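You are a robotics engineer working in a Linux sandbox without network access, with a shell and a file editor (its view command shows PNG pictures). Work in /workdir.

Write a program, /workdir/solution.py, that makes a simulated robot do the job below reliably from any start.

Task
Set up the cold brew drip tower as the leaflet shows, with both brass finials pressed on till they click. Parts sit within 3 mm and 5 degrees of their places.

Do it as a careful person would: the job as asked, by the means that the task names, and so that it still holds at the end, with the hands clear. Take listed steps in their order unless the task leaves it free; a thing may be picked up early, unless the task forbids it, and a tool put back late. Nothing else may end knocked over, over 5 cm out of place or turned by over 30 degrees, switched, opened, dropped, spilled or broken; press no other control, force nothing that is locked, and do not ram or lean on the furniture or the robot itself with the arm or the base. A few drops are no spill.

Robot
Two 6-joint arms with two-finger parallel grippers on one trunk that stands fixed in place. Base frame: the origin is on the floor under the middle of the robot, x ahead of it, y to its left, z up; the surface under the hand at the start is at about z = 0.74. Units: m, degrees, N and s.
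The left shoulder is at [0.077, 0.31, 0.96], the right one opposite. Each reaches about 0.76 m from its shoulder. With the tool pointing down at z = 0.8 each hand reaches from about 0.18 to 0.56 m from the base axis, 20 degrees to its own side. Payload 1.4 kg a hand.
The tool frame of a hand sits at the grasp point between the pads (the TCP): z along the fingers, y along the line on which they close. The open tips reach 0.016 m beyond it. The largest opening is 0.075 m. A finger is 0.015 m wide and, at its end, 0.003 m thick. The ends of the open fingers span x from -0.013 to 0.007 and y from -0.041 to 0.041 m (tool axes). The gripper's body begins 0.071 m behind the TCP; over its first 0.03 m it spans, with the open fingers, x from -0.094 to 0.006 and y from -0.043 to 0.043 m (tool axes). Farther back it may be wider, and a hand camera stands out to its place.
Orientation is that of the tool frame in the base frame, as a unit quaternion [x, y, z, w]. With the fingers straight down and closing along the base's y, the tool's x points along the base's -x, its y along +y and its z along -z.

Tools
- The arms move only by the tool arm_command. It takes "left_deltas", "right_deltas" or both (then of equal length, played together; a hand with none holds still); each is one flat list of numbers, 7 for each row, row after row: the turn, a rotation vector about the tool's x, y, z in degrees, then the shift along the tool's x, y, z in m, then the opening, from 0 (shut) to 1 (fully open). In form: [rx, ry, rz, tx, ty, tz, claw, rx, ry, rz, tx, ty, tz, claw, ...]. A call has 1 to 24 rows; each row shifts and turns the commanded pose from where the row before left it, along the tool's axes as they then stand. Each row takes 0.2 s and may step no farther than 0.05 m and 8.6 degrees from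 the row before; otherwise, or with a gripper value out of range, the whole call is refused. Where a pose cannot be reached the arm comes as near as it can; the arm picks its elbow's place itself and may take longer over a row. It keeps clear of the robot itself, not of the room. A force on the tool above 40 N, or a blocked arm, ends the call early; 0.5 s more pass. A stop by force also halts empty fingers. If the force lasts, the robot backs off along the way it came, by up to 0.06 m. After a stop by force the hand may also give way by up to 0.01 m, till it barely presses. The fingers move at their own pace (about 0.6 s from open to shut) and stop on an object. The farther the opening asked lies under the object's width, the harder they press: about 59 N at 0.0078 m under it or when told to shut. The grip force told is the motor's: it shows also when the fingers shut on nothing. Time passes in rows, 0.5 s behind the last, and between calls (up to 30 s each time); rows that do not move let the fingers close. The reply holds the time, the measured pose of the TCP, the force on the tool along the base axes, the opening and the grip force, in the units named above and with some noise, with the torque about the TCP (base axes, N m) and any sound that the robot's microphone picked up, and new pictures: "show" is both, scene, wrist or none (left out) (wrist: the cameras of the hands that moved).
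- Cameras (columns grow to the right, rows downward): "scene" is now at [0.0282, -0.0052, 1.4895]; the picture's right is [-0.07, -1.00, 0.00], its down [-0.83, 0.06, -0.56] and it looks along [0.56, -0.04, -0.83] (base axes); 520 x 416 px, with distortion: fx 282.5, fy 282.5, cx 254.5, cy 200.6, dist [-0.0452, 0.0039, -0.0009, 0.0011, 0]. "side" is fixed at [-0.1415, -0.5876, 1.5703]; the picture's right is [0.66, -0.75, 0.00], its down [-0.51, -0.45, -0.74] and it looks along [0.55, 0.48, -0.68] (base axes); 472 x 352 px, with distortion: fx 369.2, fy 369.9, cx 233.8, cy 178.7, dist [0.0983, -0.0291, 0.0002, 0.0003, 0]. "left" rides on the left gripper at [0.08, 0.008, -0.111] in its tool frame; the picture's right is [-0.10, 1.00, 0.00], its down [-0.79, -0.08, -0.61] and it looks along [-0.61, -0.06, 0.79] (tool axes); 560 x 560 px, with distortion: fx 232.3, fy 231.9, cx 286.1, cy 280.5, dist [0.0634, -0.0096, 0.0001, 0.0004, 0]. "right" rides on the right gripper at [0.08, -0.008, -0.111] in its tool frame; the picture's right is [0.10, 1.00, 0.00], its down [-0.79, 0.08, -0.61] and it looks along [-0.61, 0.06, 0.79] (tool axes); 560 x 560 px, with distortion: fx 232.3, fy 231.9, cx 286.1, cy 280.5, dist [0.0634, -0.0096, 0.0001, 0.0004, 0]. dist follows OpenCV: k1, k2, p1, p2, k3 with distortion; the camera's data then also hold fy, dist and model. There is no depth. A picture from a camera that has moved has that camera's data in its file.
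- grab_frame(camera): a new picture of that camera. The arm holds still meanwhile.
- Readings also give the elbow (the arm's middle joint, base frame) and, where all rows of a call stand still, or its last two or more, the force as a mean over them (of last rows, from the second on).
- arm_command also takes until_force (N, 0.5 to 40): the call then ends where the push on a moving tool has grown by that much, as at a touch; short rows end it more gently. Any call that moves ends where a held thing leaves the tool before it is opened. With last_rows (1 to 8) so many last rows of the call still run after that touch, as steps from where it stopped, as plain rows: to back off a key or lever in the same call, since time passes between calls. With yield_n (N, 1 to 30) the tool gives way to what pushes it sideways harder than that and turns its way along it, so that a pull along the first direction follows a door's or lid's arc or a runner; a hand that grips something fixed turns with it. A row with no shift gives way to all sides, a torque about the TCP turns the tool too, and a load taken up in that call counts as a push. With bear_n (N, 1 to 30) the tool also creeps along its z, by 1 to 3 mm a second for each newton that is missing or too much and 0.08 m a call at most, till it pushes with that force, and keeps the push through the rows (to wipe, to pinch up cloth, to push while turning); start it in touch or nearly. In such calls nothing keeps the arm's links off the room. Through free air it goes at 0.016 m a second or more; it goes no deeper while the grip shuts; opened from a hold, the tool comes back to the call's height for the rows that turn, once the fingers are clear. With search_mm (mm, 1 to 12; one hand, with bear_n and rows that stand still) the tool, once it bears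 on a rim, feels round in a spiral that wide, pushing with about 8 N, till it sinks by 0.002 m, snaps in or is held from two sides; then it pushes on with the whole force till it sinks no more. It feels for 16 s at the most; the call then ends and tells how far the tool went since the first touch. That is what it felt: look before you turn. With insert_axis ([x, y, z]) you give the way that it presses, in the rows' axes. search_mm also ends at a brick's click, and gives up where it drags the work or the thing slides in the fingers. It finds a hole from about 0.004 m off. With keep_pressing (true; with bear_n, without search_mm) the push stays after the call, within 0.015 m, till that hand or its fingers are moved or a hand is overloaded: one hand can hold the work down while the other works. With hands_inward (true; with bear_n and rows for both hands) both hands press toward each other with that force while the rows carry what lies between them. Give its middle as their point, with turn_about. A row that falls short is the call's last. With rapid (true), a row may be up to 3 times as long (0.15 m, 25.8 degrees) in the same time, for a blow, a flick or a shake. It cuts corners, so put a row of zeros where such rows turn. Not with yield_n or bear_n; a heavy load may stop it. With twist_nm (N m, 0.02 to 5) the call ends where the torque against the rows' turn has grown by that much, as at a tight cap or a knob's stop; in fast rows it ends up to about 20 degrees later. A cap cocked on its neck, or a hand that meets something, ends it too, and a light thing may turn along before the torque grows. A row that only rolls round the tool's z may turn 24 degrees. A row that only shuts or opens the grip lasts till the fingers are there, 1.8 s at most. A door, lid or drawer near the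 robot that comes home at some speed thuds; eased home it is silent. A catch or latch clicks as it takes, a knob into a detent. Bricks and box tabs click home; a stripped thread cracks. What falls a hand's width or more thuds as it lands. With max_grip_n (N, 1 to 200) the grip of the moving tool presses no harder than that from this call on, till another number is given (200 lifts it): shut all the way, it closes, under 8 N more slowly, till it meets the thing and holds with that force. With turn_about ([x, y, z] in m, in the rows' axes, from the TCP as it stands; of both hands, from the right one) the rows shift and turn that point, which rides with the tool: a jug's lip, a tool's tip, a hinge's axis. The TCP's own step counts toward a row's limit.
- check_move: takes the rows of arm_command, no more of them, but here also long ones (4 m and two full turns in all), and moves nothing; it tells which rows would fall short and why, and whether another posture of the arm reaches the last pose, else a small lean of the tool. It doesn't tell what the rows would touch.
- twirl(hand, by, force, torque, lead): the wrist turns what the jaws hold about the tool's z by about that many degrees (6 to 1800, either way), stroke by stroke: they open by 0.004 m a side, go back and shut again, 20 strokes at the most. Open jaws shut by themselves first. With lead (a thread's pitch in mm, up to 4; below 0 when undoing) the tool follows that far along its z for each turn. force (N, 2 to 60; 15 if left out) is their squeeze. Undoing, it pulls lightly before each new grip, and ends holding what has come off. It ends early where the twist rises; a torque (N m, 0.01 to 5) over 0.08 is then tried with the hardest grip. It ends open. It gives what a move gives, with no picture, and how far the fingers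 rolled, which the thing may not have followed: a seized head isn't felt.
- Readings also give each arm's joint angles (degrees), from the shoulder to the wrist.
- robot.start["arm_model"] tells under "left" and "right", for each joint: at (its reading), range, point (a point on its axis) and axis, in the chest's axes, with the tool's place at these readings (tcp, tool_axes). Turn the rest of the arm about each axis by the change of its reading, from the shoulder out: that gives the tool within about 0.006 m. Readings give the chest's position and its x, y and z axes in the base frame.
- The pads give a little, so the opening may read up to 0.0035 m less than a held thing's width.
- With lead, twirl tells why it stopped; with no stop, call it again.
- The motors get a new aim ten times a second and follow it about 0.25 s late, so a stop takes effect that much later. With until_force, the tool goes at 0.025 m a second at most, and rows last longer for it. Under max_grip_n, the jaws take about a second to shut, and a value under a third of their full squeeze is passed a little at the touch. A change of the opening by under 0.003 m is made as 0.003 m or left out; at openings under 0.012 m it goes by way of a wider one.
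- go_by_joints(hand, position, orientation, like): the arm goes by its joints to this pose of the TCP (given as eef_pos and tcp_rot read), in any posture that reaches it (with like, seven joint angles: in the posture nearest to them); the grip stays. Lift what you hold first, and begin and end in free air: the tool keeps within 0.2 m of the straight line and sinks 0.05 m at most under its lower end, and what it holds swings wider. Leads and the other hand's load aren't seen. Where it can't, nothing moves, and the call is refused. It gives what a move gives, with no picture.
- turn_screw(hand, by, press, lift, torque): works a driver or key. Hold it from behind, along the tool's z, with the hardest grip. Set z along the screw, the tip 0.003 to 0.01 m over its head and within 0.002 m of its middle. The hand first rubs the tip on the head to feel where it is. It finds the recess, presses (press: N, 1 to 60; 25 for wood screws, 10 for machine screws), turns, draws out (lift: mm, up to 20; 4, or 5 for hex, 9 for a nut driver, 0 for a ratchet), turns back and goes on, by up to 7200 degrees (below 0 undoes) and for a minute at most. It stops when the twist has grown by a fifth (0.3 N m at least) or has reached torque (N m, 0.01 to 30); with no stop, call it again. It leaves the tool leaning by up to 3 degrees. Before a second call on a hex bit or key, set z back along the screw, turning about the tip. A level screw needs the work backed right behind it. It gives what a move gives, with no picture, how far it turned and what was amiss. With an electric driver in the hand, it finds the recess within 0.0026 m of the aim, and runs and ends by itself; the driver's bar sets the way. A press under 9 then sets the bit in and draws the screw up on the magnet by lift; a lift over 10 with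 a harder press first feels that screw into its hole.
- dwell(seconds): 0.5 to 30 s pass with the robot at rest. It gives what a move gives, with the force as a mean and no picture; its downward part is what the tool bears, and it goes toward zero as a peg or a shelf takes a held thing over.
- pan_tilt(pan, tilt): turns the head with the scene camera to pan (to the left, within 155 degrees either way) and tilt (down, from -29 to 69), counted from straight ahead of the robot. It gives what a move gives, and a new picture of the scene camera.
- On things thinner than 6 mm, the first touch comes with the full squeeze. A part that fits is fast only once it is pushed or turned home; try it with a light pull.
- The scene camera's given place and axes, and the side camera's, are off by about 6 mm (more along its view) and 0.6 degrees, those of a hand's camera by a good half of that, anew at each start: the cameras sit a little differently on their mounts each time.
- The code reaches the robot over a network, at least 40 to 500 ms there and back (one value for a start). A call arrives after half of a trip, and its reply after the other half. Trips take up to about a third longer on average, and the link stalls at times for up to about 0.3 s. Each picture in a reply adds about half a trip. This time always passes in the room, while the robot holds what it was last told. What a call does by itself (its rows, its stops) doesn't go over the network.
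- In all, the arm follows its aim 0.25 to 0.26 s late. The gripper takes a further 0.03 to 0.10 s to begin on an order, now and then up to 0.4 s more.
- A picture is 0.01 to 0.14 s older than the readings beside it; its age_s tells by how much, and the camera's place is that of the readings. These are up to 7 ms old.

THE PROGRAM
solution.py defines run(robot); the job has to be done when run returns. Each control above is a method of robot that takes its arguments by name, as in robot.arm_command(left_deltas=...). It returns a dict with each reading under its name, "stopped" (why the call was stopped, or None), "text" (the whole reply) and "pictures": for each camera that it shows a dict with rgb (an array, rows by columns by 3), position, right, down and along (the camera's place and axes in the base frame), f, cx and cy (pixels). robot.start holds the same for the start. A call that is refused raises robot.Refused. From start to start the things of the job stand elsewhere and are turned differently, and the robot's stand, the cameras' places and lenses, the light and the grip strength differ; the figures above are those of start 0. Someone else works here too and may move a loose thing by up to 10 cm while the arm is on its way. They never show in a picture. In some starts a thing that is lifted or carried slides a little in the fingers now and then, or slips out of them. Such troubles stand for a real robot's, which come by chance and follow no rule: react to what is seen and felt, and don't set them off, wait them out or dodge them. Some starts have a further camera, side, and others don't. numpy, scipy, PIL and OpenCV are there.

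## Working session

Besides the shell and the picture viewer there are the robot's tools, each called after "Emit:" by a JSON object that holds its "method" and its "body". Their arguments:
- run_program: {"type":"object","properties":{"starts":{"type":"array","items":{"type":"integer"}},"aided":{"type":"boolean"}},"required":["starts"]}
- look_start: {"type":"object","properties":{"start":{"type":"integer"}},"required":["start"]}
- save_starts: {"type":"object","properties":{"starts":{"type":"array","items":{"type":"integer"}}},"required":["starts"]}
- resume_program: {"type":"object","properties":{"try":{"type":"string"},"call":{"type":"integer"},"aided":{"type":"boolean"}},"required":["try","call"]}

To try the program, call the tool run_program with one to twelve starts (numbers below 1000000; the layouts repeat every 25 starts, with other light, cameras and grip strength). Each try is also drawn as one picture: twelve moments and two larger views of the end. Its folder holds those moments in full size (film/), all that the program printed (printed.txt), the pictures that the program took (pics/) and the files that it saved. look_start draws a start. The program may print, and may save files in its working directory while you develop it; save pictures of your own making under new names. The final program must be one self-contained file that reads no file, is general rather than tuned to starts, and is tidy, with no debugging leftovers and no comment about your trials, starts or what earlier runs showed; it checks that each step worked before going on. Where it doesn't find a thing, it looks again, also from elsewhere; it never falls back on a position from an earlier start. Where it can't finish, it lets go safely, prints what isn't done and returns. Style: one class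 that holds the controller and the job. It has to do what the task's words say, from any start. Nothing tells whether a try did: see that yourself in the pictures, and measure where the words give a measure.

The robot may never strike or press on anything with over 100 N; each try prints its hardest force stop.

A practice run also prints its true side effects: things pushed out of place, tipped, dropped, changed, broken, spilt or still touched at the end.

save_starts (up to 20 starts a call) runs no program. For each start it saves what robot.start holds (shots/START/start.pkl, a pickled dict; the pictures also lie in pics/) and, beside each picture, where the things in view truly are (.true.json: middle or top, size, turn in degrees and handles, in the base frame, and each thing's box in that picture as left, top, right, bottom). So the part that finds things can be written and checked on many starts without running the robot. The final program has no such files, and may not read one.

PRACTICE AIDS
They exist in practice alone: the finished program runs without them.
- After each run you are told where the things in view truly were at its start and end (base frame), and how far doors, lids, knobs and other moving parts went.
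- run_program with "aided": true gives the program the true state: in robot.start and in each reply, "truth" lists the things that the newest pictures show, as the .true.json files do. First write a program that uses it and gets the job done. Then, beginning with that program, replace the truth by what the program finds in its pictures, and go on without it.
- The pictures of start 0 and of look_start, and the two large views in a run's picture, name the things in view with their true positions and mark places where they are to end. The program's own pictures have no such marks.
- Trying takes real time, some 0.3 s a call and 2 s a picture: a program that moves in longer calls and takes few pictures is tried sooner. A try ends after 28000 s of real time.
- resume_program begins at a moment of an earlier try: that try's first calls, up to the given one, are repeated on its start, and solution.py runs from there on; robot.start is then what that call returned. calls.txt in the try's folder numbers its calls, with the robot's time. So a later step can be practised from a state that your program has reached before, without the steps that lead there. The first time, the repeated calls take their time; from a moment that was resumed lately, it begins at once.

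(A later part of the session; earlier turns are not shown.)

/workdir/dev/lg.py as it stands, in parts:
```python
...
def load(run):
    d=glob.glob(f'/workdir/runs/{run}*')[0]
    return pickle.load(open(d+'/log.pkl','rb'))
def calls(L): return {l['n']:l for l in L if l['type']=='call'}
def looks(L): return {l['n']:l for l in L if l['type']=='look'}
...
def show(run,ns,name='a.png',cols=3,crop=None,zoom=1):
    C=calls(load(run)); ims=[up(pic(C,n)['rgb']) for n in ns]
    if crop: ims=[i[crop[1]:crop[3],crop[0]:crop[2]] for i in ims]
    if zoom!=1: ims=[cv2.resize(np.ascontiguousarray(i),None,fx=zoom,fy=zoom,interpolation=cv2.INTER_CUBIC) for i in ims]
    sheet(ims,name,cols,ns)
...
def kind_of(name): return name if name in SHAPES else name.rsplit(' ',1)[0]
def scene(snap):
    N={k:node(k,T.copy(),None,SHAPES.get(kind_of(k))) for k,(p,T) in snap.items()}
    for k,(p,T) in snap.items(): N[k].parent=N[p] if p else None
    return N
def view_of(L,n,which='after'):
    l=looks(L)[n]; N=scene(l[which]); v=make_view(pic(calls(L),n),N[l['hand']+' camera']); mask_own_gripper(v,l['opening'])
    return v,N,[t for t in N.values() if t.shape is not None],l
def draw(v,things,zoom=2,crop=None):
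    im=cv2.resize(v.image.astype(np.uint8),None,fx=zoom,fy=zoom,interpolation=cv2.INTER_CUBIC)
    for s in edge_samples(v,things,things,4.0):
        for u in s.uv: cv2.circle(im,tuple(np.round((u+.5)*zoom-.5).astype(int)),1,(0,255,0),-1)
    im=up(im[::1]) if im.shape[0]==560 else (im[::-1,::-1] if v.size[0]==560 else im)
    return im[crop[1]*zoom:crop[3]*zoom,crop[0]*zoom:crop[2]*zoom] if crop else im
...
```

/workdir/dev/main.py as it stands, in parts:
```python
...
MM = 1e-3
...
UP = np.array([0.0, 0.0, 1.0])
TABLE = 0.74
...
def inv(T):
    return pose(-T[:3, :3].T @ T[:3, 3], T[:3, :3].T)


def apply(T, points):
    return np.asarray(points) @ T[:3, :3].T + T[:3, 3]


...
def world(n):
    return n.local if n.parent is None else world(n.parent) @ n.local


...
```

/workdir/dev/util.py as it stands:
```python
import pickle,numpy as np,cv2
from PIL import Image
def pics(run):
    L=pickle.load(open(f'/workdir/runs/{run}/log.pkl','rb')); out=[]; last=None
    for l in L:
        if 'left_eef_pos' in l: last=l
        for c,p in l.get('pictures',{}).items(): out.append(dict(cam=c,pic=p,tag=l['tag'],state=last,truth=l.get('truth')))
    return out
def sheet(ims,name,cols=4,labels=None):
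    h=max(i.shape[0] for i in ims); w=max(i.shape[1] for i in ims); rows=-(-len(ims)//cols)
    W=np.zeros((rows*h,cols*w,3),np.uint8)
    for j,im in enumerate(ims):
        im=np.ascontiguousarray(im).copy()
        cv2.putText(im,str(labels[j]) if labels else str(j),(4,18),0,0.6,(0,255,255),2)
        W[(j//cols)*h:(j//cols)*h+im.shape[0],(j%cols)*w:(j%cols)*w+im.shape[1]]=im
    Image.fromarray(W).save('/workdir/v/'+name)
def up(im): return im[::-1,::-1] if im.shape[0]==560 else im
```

View /workdir/v/a.png

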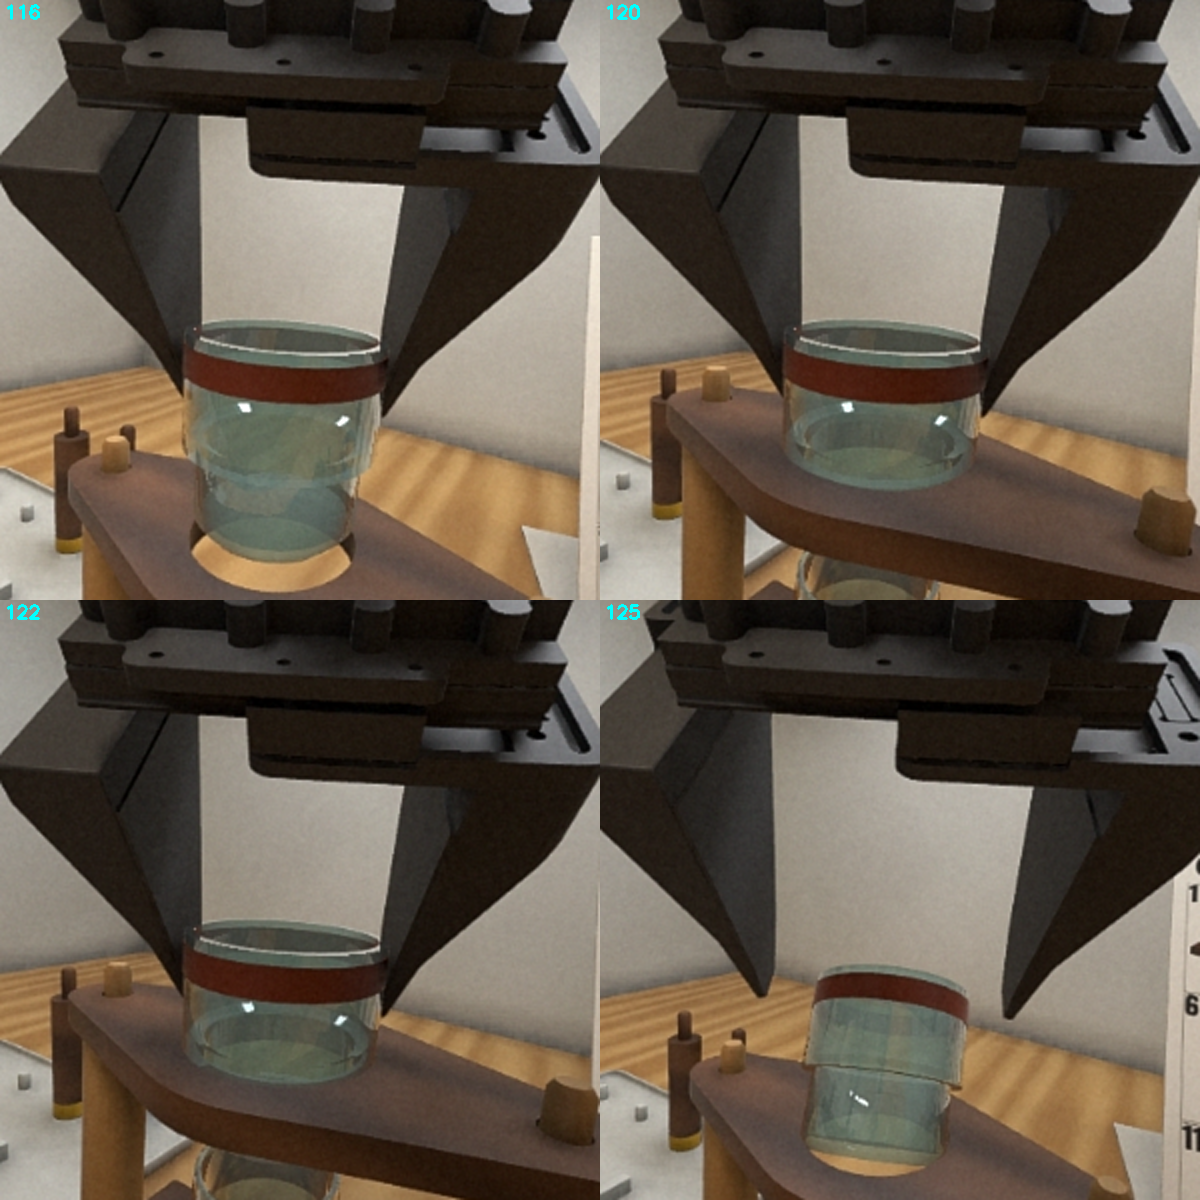

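```bash
cd /workdir; for s in 0 1 2 22; do echo == $s; grep -v '^ *$' runs/012_start$s/printed.txt | sed -E 's/ cpu [0-9.]+$//; s/ stop None//; s/\[\]//' | cut -c1-200 | awk '/PLAN.*grounds/{f=1} /PLAN.*filter/{f=0} f' | tail -6; done; python3 -c "
import sys; sys.path.insert(0,'dev')
from lg import *
show('012_start0',[116,118,121,130],'a.png',cols=2,crop=(130,100,430,400),zoom=2) if 0 else None
L=load('012_start0'); print(sorted(looks(L))[40:60])
"
```

```text
== 0
  #115 t203.1 right {'until_force': 15} F [-0.7, 0.1, 1.4] open 57.8 grip 59.1 
 #116 look r scene 0.68 dhand -0.6 0.7 -0.1 grounds chamber 7 m 0.77/105 slid 1.2 -0.1 -1.5 0.0 0.4 -0.0 at -2.5 -0.3 122.6 tilt 0.2 0.0 | true mid -1 -0 foot 122 tilt 1
  #117 t204.3 right {'until_force': 15} F [-3.4, -3.2, -0.6] open 57.8 grip 59.1 
 #118 look r scene 0.65 dhand -0.1 -0.6 -0.4 grounds chamber 7 m 0.75/106 slid -0.2 -0.1 0.1 0.0 -0.1 -0.0 at 0.1 0.8 121.9 tilt -0.3 -0.1 | true mid 2 1 foot 121 tilt 1
  #119 t205.9 right {} F [-3.2, -1.8, -0.1] open 74.9 grip 0.1 
 #121 look r scene 0.65 dhand 3.5 1.1 -0.2 grounds chamber 7 m 0.67/128 at -1.4 1.1 121.0 tilt 0.1 0.1 | true mid 4 2 foot 124 tilt 14
== 1
  #117 t212.4 right {'until_force': 15} F [-4.2, -2.6, -1.1] open 57.8 grip 57.8 
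 #118 look r scene 0.87 dhand 0.8 -0.2 0.3 grounds chamber 7 m 0.80/110 slid 1.7 -0.2 -2.0 0.1 0.5 -0.1 at -2.3 -1.5 123.1 tilt 0.7 0.1 | true mid 1 -0 foot 123 tilt 0
  #119 t213.7 right {'until_force': 15} F [-3.3, -1.7, 0.3] open 57.8 grip 57.9 
 #120 look r scene 0.86 dhand -0.2 -0.6 -0.1 grounds chamber 7 m 0.82/114 slid -0.3 0.0 0.3 -0.0 -0.1 0.0 at 0.1 -1.1 121.7 tilt 0.1 0.1 | true mid 2 1 foot 121 tilt 0
  #121 t215.4 right {} F [-2.4, -2.4, 1.1] open 74.5 grip 0.1 
 #123 look r scene 0.86 dhand 0.1 -0.1 -0.3 grounds chamber 7 m 0.81/123 at 0.1 -0.8 121.0 tilt 0.2 -0.0 | true mid 1 -0 foot 121 tilt 0
== 2
  #120 t233.6 right {'until_force': 15} F [-3.1, -1.5, -1.5] open 58.0 grip 54.8 
 #121 look r scene 0.73 dhand -1.1 -0.3 0.9 grounds chamber 7 m 0.81/97 slid 0.3 -0.0 -0.3 0.0 0.1 -0.0 at -1.5 -0.3 123.3 tilt -0.1 -0.0 | true mid 0 0 foot 123 tilt 1
  #122 t235.2 right {'until_force': 15} F [-5.6, -4.0, -2.5] open 58.0 grip 55.3 
 #123 look r scene 0.73 dhand -1.1 0.1 -0.1 grounds chamber 7 m 0.79/108 slid 0.1 -0.1 -0.1 -0.0 0.0 0.0 at -0.7 0.2 122.1 tilt -0.5 -0.3 | true mid 1 1 foot 121 tilt 1
  #124 t237.3 right {} F [-4.0, -1.7, -1.0] open 74.9 grip 0.0 
 #126 look r scene 0.72 dhand 0.6 0.9 -1.0 grounds chamber 7 m 0.73/125 at -0.4 0.1 121.1 tilt 0.0 0.0 | true mid 0 0 foot 121 tilt 0
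== 22
  #113 t206.2 right {'until_force': 15} F [-0.9, 1.0, 1.4] open 57.4 grip 59.1 
 #114 look r scene 0.75 dhand 0.3 0.5 -0.0 grounds chamber 7 m 0.80/96 slid 1.1 0.1 -1.4 -0.0 0.3 0.0 at -2.4 -0.1 122.9 tilt 0.4 0.0 | true mid -2 1 foot 123 tilt 0
  #115 t207.6 right {'until_force': 15} F [2.0, 1.5, 2.0] open 57.4 grip 58.8 
 #116 look r scene 0.74 dhand -0.1 0.0 0.4 grounds chamber 7 m 0.78/108 slid 0.6 -0.1 -0.7 0.0 0.2 -0.0 at -1.2 0.0 121.7 tilt 0.3 -0.1 | true mid -0 1 foot 121 tilt 0
  #117 t209.3 right {} F [0.9, 0.1, -0.5] open 74.9 grip 0.0 
 #119 look r scene 0.74 dhand -0.5 0.4 -1.0 grounds chamber 7 m 0.75/124 at -0.4 0.6 121.0 tilt 0.1 0.1 | true mid -0 1 foot 121 tilt 0
[110, 112, 114, 116, 118, 121, 123, 125, 129, 132]
```

```bash
cd /workdir; cp solution.py dev/solution_012.py; python3 - <<'E'
import sys; sys.path.insert(0,'dev')
from lg import *
C=calls(load('012_start3'))
print(C[123]['kw']); print(np.round(np.reshape(C[124]['kw']['right_deltas'],(-1,7)),4).tolist())
E
cat > solution.py <<'E'
import numpy as np, pickle
def run(robot):
    L=[]
    def note(tag,r):
        L.append((tag,r))
        for t in r.get('truth') or []:
            if t['name'] in ('grounds chamber',) or (t['name']=='holder plate' and t['centre'][2]>0.8):
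                print(tag,t['name'],np.round(t['centre'],3),t['tilt'],t['foot_top_z'],end=' | ')
        print(r.get('right_eef_pos'),r.get('right_force'),r.get('right_opening'))
    note('0',robot.arm_command(right_deltas=[0,0,0,0,0,0,0],show='both'))
    note('open',robot.arm_command(right_deltas=[0,0,0,0,0,0,1]*2,show='both'))
    for k in range(6):
        note(f'm{k}',robot.arm_command(right_deltas=[0,0,0,-0.0096/6,0,-0.0465/6,1],show='both'))
    pickle.dump(L,open('log.pkl','wb'))
E
```

```text
{'right_deltas': [0.0, 0.0, 0.0, 0.0, 0.0, 0.0, 1.0, 0.0, 0.0, 0.0, 0.0, 0.0, 0.0, 1.0]}
[[0.0044, -0.0105, -0.01, -0.0021, 0.0, -0.0092, 1.0], [0.0044, -0.0105, -0.01, -0.0021, 0.0, -0.0092, 1.0], [0.0044, -0.0105, -0.01, -0.0021, 0.0, -0.0092, 1.0], [0.0044, -0.0105, -0.01, -0.0021, 0.0, -0.0092, 1.0], [0.0044, -0.0105, -0.01, -0.0021, 0.0, -0.0092, 1.0]]
```

Emit:
{"method": "resume_program", "body": {"try": "012_start3", "call": 122, "aided": true}}

```text
start 3: the program ran to its end; ended at 219 s after 8 calls; force stops 0; side effects: none; picture: runs/013_start3/film.png
truly, at the start (base frame, m): drip tower base middle [0.468, -0.078, 0.758], turned -89.0 degrees; long pillar middle [0.548, 0.275, 0.812], turned -89.0 degrees; long pillar middle [0.549, 0.215, 0.812], turned -89.0 degrees; holder plate middle [0.34, 0.181, 0.761], turned -89.0 degrees; short pillar middle [0.55, 0.155, 0.8], turned -89.0 degrees; short pillar middle [0.552, 0.095, 0.8], turned -89.0 degrees; holder plate middle [0.455, 0.183, 0.761], turned -89.0 degrees; small carafe middle [0.546, -0.377, 0.786], turned -83.0 degrees; grounds chamber middle [0.438, -0.264, 0.774], turned -83.0 degrees; stem filter middle [0.447, -0.348, 0.783], turned -83.0 degrees; water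 chamber middle [0.533, -0.258, 0.803], turned -83.0 degrees; chamber lid middle [0.457, -0.431, 0.76], turned -83.0 degrees; brass finial middle [0.368, -0.312, 0.758], turned -83.0 degrees; brass finial middle [0.377, -0.392, 0.758], turned -83.0 degrees; tower glass tray middle [0.467, -0.341, 0.762], turned -83.0 degrees; tower frame tray middle [0.435, 0.183, 0.748], turned -89.0 degrees
truly, at the end (base frame, m): drip tower base middle [0.468, -0.078, 0.758], turned -89.0 degrees; long pillar middle [0.469, -0.153, 0.831], turned -121.0 degrees; long pillar middle [0.466, -0.003, 0.831], turned -109.0 degrees; holder plate middle [0.34, 0.181, 0.761], turned -89.0 degrees; short pillar middle [0.55, 0.155, 0.8], turned -89.0 degrees; short pillar middle [0.551, 0.095, 0.8], turned -89.0 degrees; holder plate middle [0.467, -0.078, 0.882], turned -89.0 degrees; small carafe middle [0.468, -0.077, 0.804], turned -46.0 degrees; grounds chamber middle [0.473, -0.072, 0.906], turned -63.0 degrees; stem filter middle [0.447, -0.348, 0.783], turned -83.0 degrees; water chamber middle [0.533, -0.258, 0.803], turned -83.0 degrees; chamber lid middle [0.457, -0.431, 0.76], turned -83.0 degrees; brass finial middle [0.368, -0.312, 0.758], turned -83.0 degrees; brass finial middle [0.377, -0.392, 0.758], turned -83.0 degrees; tower glass tray middle [0.467, -0.341, 0.762], turned -83.0 degrees; tower frame tray middle [0.435, 0.183, 0.748], turned -89.0 degrees
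0 holder plate [ 0.471 -0.077  0.883] 0 [0.877, 0.888] | 0 grounds chamber [ 0.471 -0.076  0.892] 1 [0.861, 0.922] | [0.4721, -0.0739, 0.9168] [-2.7, -0.6, 0.4] 0.058
open holder plate [ 0.466 -0.078  0.882] 1 [0.877, 0.888] | open grounds chamber [ 0.471 -0.072  0.906] 31 [0.86, 0.952] | [0.4734, -0.0732, 0.9171] [-2.5, -0.6, -0.1] 0.075
m0 holder plate [ 0.467 -0.078  0.882] 0 [0.877, 0.887] | m0 grounds chamber [ 0.473 -0.072  0.906] 32 [0.86, 0.952] | [0.4704, -0.0745, 0.9224] [3.2, 2.2, 0.5] 0.075
m1 holder plate [ 0.467 -0.078  0.882] 0 [0.877, 0.887] | m1 grounds chamber [ 0.473 -0.072  0.906] 32 [0.86, 0.952] | [0.4659, -0.0768, 0.9296] [2.7, 2.0, -0.3] 0.075
m2 holder plate [ 0.467 -0.078  0.882] 0 [0.877, 0.887] | m2 grounds chamber [ 0.473 -0.072  0.906] 32 [0.86, 0.952] | [0.4631, -0.0783, 0.9353] [1.5, 1.4, -0.5] 0.075
m3 holder plate [ 0.467 -0.078  0.882] 0 [0.877, 0.887] | m3 grounds chamber [ 0.473 -0.072  0.906] 32 [0.86, 0.952] | [0.459, -0.0805, 0.9421] [1.0, 0.5, -1.9] 0.075
m4 holder plate [ 0.467 -0.078  0.882] 0 [0.877, 0.887] | m4 grounds chamber [ 0.473 -0.072  0.906] 32 [0.86, 0.952] | [0.4557, -0.0823, 0.9492] [0.1, -0.8, -0.5] 0.075
m5 holder plate [ 0.467 -0.078  0.882] 0 [0.877, 0.887] | m5 grounds chamber [ 0.473 -0.072  0.906] 32 [0.86, 0.952] | [0.4514, -0.085, 0.9572] [3.1, 1.4, -0.4] 0.075
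```

```bash
cd /workdir; cp dev/solution_012.py solution.py; cat dev/bundle.py | head -70; python3 -c "
import sys; sys.path.insert(0,'dev')
from lg import *
L=load('012_start3'); ims=[]
for n in (114,120):
    v,N,things,l=view_of(L,n)
    ims.append(draw(v,[],5,(210,245,340,395))); ims.append(draw(v,things,5,(210,245,340,395)))
sheet(ims,'a.png',2)
"
```

```text
import sys; sys.path.insert(0,'/workdir/dev')
from util import *; from shapes import *
def bundle(views,B,free,prior,scales=(2.5,1.5,1.0,0.8),fixed=(),show=None):
    nodes=list(free); col={n:slice(6*i,6*i+6) for i,n in enumerate(nodes)}; k=6*len(nodes); fc={}
    for name,sh in SHAPES.items():
        for j,nm in enumerate(sh.names): fc[name,j]=k; k+=2
    sg=np.r_[np.concatenate([np.maximum(free[n],1e-7) for n in nodes]),np.full(k-6*len(nodes),1.0*MM)]
    for key,ax in fixed: sg[fc[key]+ax]=1e-6
    D=np.zeros(k)
    for s in scales:
        SS=[S for v in views for S in samples(v,getattr(v,'bodies',B),(),2.0)]
        for S in SS: peaks(S,7); S['P0']=S['P'].copy(); S['c']=np.array([fc[S['body'].name,j] for j in S['id']])
        for it in range(4):
            H=np.eye(k); g=-np.r_[np.concatenate([log6(inv(prior[n])@n.local) for n in nodes]),D[6*len(nodes):]]/sg; cnt=np.zeros(k); tot=np.zeros(k); sq=np.zeros(k)
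            for S in SS:
                S['P']=S['P0']+S['N']*D[S['c'],None]+np.outer(D[S['c']+1],[0,0,1])
                X,G,now=jac(S); r,w,S['score']=associate(S,now,s); J=np.zeros((len(r),k))
                for chain,q in((S['body'].chain(),1),(S['view'].node.chain(),-1)):
                    for n in chain:
                        if n in col: J[:,col[n]]+=q*node_jac(n,X,G)
                Gb=G@S['body'].T[:3,:3]; i=np.arange(len(r))
                J[i,S['c']]=np.sum(Gb*S['N'],1); J[i,S['c']+1]=Gb[:,2]
                J*=sg; u=np.flatnonzero(np.abs(J).sum(0)); J=J[:,u]; w2=w/max(s,0.7)**2
                H[np.ix_(u,u)]+=J.T@(J*w2[:,None]); g[u]+=J.T@(w2*r)
                np.add.at(cnt,S['c'],w); np.add.at(tot,S['c'],1); np.add.at(sq,S['c'],w*r*r)
            d=np.linalg.solve(H,g)*sg; D+=d
            for n in nodes: n.local=n.local@exp6(d[col[n]])
    sd=np.sqrt(np.diag(np.linalg.inv(H)))*sg
    for (name,j),c in fc.items():
        if tot[c] and (show is None or name in show): print(f'{name:10s} {SHAPES[name].names[j]:32s} dr {D[c]*1e3:5.2f} ({sd[c]*1e3:.2f}) dz {D[c+1]*1e3:5.2f} ({sd[c+1]*1e3:.2f}) w {cnt[c]/tot[c]:.2f} rms {np.sqrt(sq[c]/max(cnt[c],1e-9)):.2f}')
    return SS
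if __name__=='__main__':
    import json
    P=pics('005_start22'); B=bodies_from_truth(json.load(open('/workdir/shots/22/pics/000_scene.true.json'))['things'])
    res=pickle.load(open('/workdir/dev/cal1.pkl','rb')); views=[]; free={}; prior={}
    for i in res:
        p=P[i]; H0=hand_T(p['state'],p['cam']); hand=Node('hand',res[i]); cam=Node('cam',inv(H0)@cam_T(p['pic']),hand)
        v=View(p['pic'],cam); v.free=~grip_mask(v,cam.local,p['state'][p['cam']+'_opening']); views.append(v); free[hand]=sig(10,10,5,5); prior[hand]=H0; v.i=i
    for b in B: free[b]=sig(0.1,0.03,0.001,0.1); prior[b]=b.local.copy()
    SS=bundle(views,B,free,prior)
    for v in views:
        h=v.node.parent; H0=prior[h]; res[v.i]=h.local
        print(v.i,P[v.i]['cam'],np.round((h.local[:3,3]-H0[:3,3])*1000,1),np.round(log6(inv(H0)@h.local)[3:]/DEG,2),P[v.i]['state'][P[v.i]['cam']+'_joint angles'])
    pickle.dump(res,open('/workdir/dev/cal2.pkl','wb'))
    V={v.i:v for v in views}
    sheet([draw(V[3],SS,4,(60,240,340,440)),draw(V[8],SS,4,(100,290,380,490)),draw(V[23],SS,4,(280,220,560,420)),draw(V[18],SS,4,(200,230,480,430))],'a.png',2)
```

View /workdir/v/a.png

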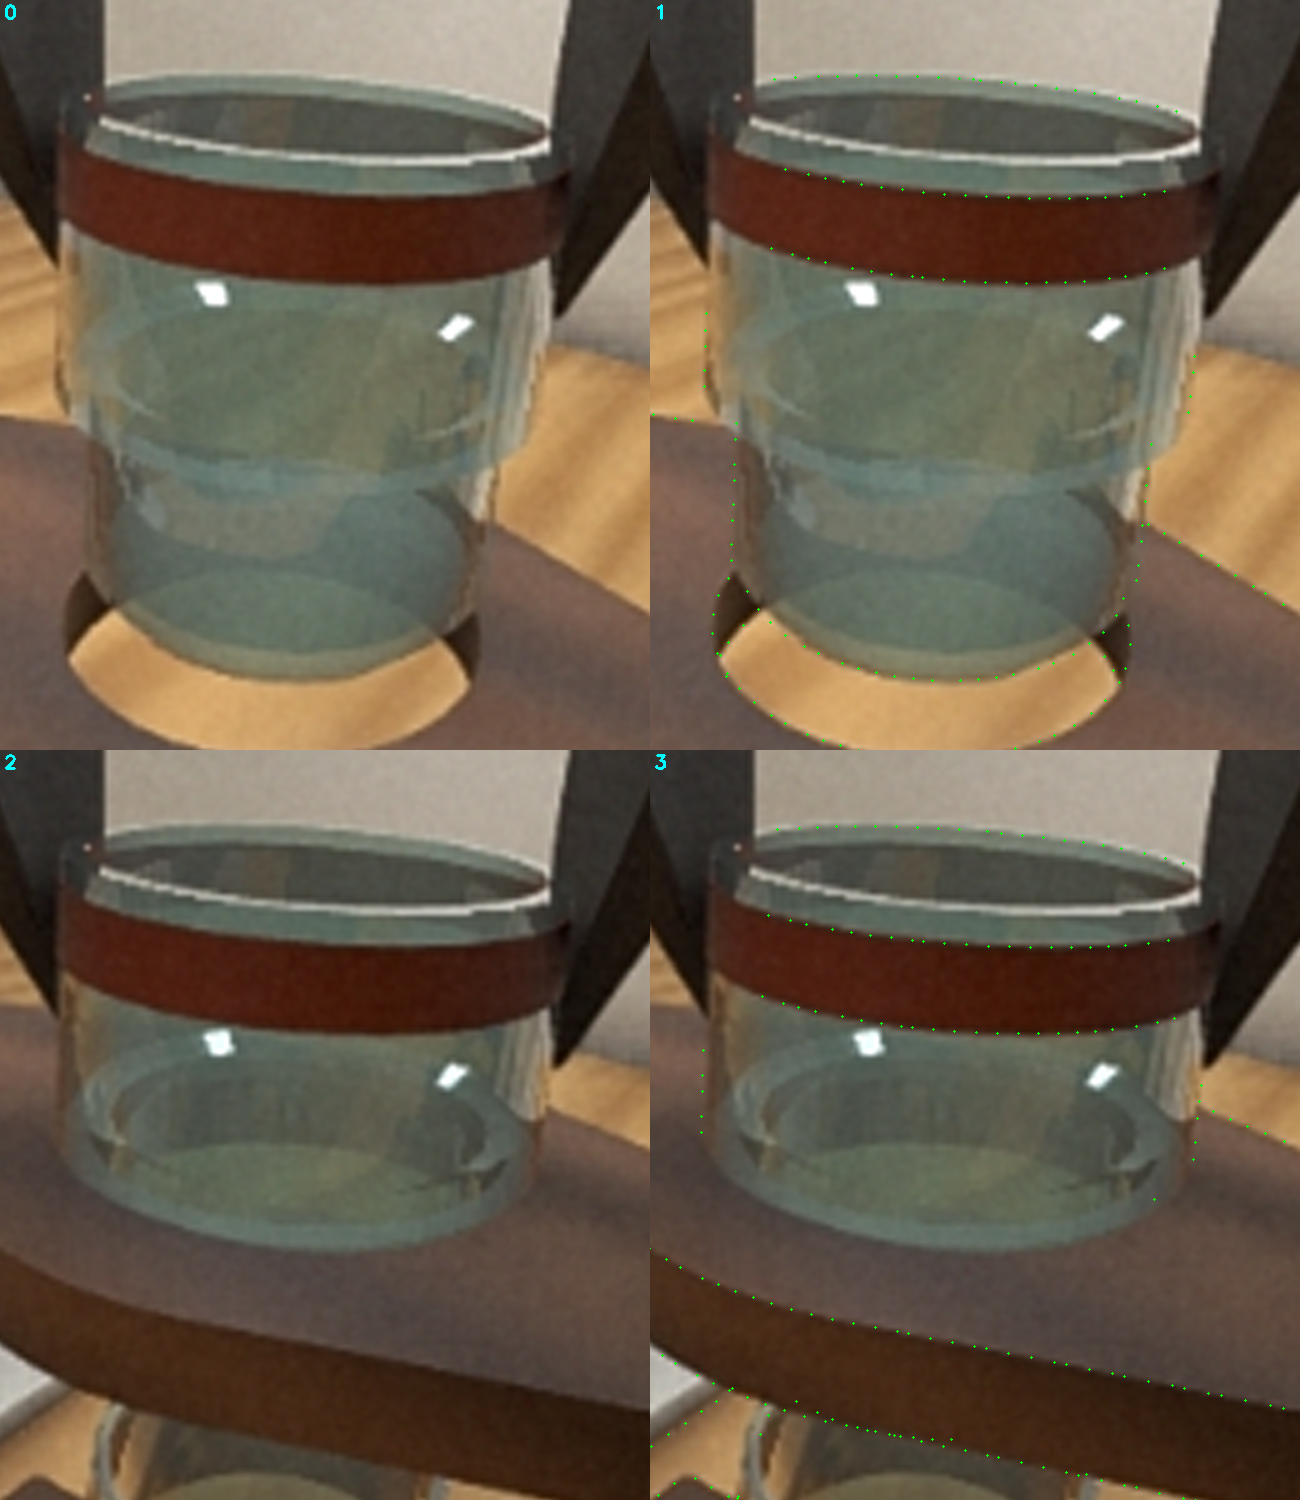

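```bash
cd /workdir; cat > dev/bias.py <<'E'
import sys; sys.path.insert(0,'/workdir/dev')
from lg import *
KINDS = {'drip tower base':'base','long pillar':'long pillar','short pillar':'short pillar','holder plate':'plate','small carafe':'carafe','grounds chamber':'grounds chamber','stem filter':'filter','water chamber':'water chamber','chamber lid':'lid','brass finial':'finial','tower glass tray':'glass tray','tower frame tray':'frame tray'}
MID={'carafe':42.5,'long pillar':68.4,'short pillar':56,'plate':5,'grounds chamber':30,'filter':39.3,'finial':14.4,'water chamber':57.5,'lid':16.3}
from collections import defaultdict
def biases(runs):
    out=defaultdict(list)
    for run in runs:
        L=load(run)
        for n,l in looks(L).items():
            p=l['part']
            if not p or l['after'][p][0]!=l['hand']: continue
            N=scene(l['after']); k=kind_of(p); T=world(N[p]); B=world(N['base'])
            if abs((inv(B)@T)[1,3])>0.09 or abs((inv(B)@T)[0,3])>0.02: continue
            c=apply(T,[0,0,MID[k]*MM]); tr=[t for t in l['truth'] if KINDS.get(t['name'])==k]; tb=[t for t in l['truth'] if t['name']=='drip tower base']
            if not tr or not tb: continue
            t=min(tr,key=lambda t:np.linalg.norm(t['centre']-c))
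            e=(c-B[:3,3])-(np.array(t['centre'])-np.r_[tb[0]['centre'][:2],TABLE])
            H=N[l['hand']].local; fw=H[:3,2]*[1,1,0]; fw/=np.linalg.norm(fw); sd=np.cross(UP,fw)
            out[k].append((run,n,l['hand'],np.array([e@fw,e@sd,e[2]])/MM,l['count'][p],(inv(B)@T)[2,3]/MM))
    return out
if __name__=='__main__':
    runs=[r.split('/')[-1] for a in sys.argv[1:] for r in sorted(glob.glob(f'/workdir/runs/{a}*'))]
    for k,v in biases(runs).items():
        E=np.array([x[3] for x in v]); print(f'{k:16s} n {len(v):3d} mean',E.mean(0),'sd',E.std(0),' by run:',' '.join(str(np.mean([x[3] for x in v if x[0]==r],0)) for r in runs if any(x[0]==r for x in v)))
E
sed -i "s|d=glob.glob(f'/workdir/runs/{run}\*')\[0\]|d=sorted(glob.glob(f'/workdir/runs/{run}*'),key=len)[0]|" dev/lg.py; python3 dev/bias.py 012
```

```text
carafe           n  27 mean [-1.4  0.2  0.3] sd [0.6 0.5 0.5]  by run: [-1.   0.4 -0. ] [-2.1 -0.4  1. ] [-1.1  0.8 -0. ] [-1.8  0.1  0.3] [-1.4 -0.2  0.6]
long pillar      n  44 mean [-0.4  0.1 -0.3] sd [0.4 0.5 0.4]  by run: [-0.5 -0.1 -0.3] [-0.2 -0.2 -0.3] [-0.7  0.2 -0.2] [-0.6  0.1 -0.2] [-0.   0.4 -0.3]
plate            n  36 mean [ 0.  -0.4 -0.4] sd [0.4 0.4 0.4]  by run: [-0.4 -0.6 -0.2] [ 0.2 -0.4 -0.7] [ 0.1  0.1 -0.2] [-0.2 -0.6 -0.3] [ 0.4 -0.4 -0.5]
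grounds chamber  n  27 mean [-1.   0.1  0.3] sd [1.  0.6 0.4]  by run: [-0.3  0.9  0.4] [-1.4 -0.2  0.2] [-1.   0.4  0.4] [-0.8 -0.5  0.3] [-1.4 -0.2  0.1]
filter           n  23 mean [ 0.8  0.6 -0.6] sd [0.5 0.6 0.4]  by run: [ 1.4  2.2 -0.3] [ 0.8  0.7 -0.8] [ 1.1  0.8 -0.6] [ 0.4 -0.1 -0.4]
short pillar     n  28 mean [ 1.   0.3 -0.4] sd [0.9 0.6 0.5]  by run: [ 0.9  0.3 -0.5] [ 0.5  0.6 -0. ] [ 1.6  0.1 -0.7]
finial           n  30 mean [-0.1  0.2 -0.1] sd [0.8 0.7 0.7]  by run: [ 0.2 -0.  -0.1] [-0.4  0.4 -0.1]
water chamber    n  14 mean [-0.6  0.3  0.8] sd [2.1 1.4 0.5]  by run: [-1.2  0.9  0.6] [-0.1 -0.3  1. ]
lid              n   4 mean [ 1.  -0.5 -0.7] sd [0.5 0.5 0.4]  by run: [ 1.  -0.5 -0.7]
```

```bash
cd /workdir; python3 - <<'E'
import sys; sys.path.insert(0,'dev')
from lg import *
L=load('012_start22')
seen=set()
for t in L[0]['rep']['truth']:
    if t['name'] in seen: continue
    seen.add(t['name']); print({k:v for k,v in t.items() if k not in ('box','boxes')})
E
```

```text
{'name': 'drip tower base', 'centre': [0.473, -0.018, 0.758], 'size': [0.2, 0.125, 0.036], 'yaw': -92.0, 'tilt': 0, 'foot_top_z': [0.74, 0.776]}
{'name': 'long pillar', 'centre': [0.565, 0.32, 0.812], 'size': [0.024, 0.024, 0.137], 'yaw': -90.0, 'tilt': 0, 'foot_top_z': [0.744, 0.881]}
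{'name': 'holder plate', 'centre': [0.355, 0.23, 0.761], 'size': [0.184, 0.084, 0.01], 'yaw': -90.0, 'tilt': 0, 'foot_top_z': [0.756, 0.766]}
{'name': 'short pillar', 'centre': [0.565, 0.2, 0.8], 'size': [0.024, 0.024, 0.112], 'yaw': -90.0, 'tilt': 0, 'foot_top_z': [0.744, 0.856]}
{'name': 'small carafe', 'centre': [0.543, -0.335, 0.786], 'size': [0.072, 0.072, 0.085], 'yaw': -90.0, 'tilt': 0, 'foot_top_z': [0.744, 0.829]}
{'name': 'grounds chamber', 'centre': [0.449, -0.21, 0.774], 'size': [0.059, 0.059, 0.06], 'yaw': -90.0, 'tilt': 0, 'foot_top_z': [0.744, 0.804]}
{'name': 'stem filter', 'centre': [0.449, -0.295, 0.783], 'size': [0.042, 0.042, 0.079], 'yaw': -90.0, 'tilt': 0, 'foot_top_z': [0.744, 0.823]}
{'name': 'water chamber', 'centre': [0.544, -0.215, 0.803], 'size': [0.059, 0.059, 0.115], 'yaw': -90.0, 'tilt': 0, 'foot_top_z': [0.746, 0.861]}
{'name': 'chamber lid', 'centre': [0.448, -0.378, 0.76], 'size': [0.06, 0.06, 0.033], 'yaw': -90.0, 'tilt': 0, 'foot_top_z': [0.744, 0.777]}
{'name': 'brass finial', 'centre': [0.374, -0.249, 0.758], 'size': [0.022, 0.022, 0.029], 'yaw': -90.0, 'tilt': 0, 'foot_top_z': [0.744, 0.773]}
{'name': 'tower glass tray', 'centre': [0.469, -0.29, 0.762], 'size': [0.26, 0.26, 0.044], 'yaw': -90.0, 'tilt': 0, 'foot_top_z': [0.74, 0.784]}
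{'name': 'tower frame tray', 'centre': [0.45, 0.23, 0.748], 'size': [0.26, 0.3, 0.017], 'yaw': -90.0, 'tilt': 0, 'foot_top_z': [0.74, 0.757]}
```

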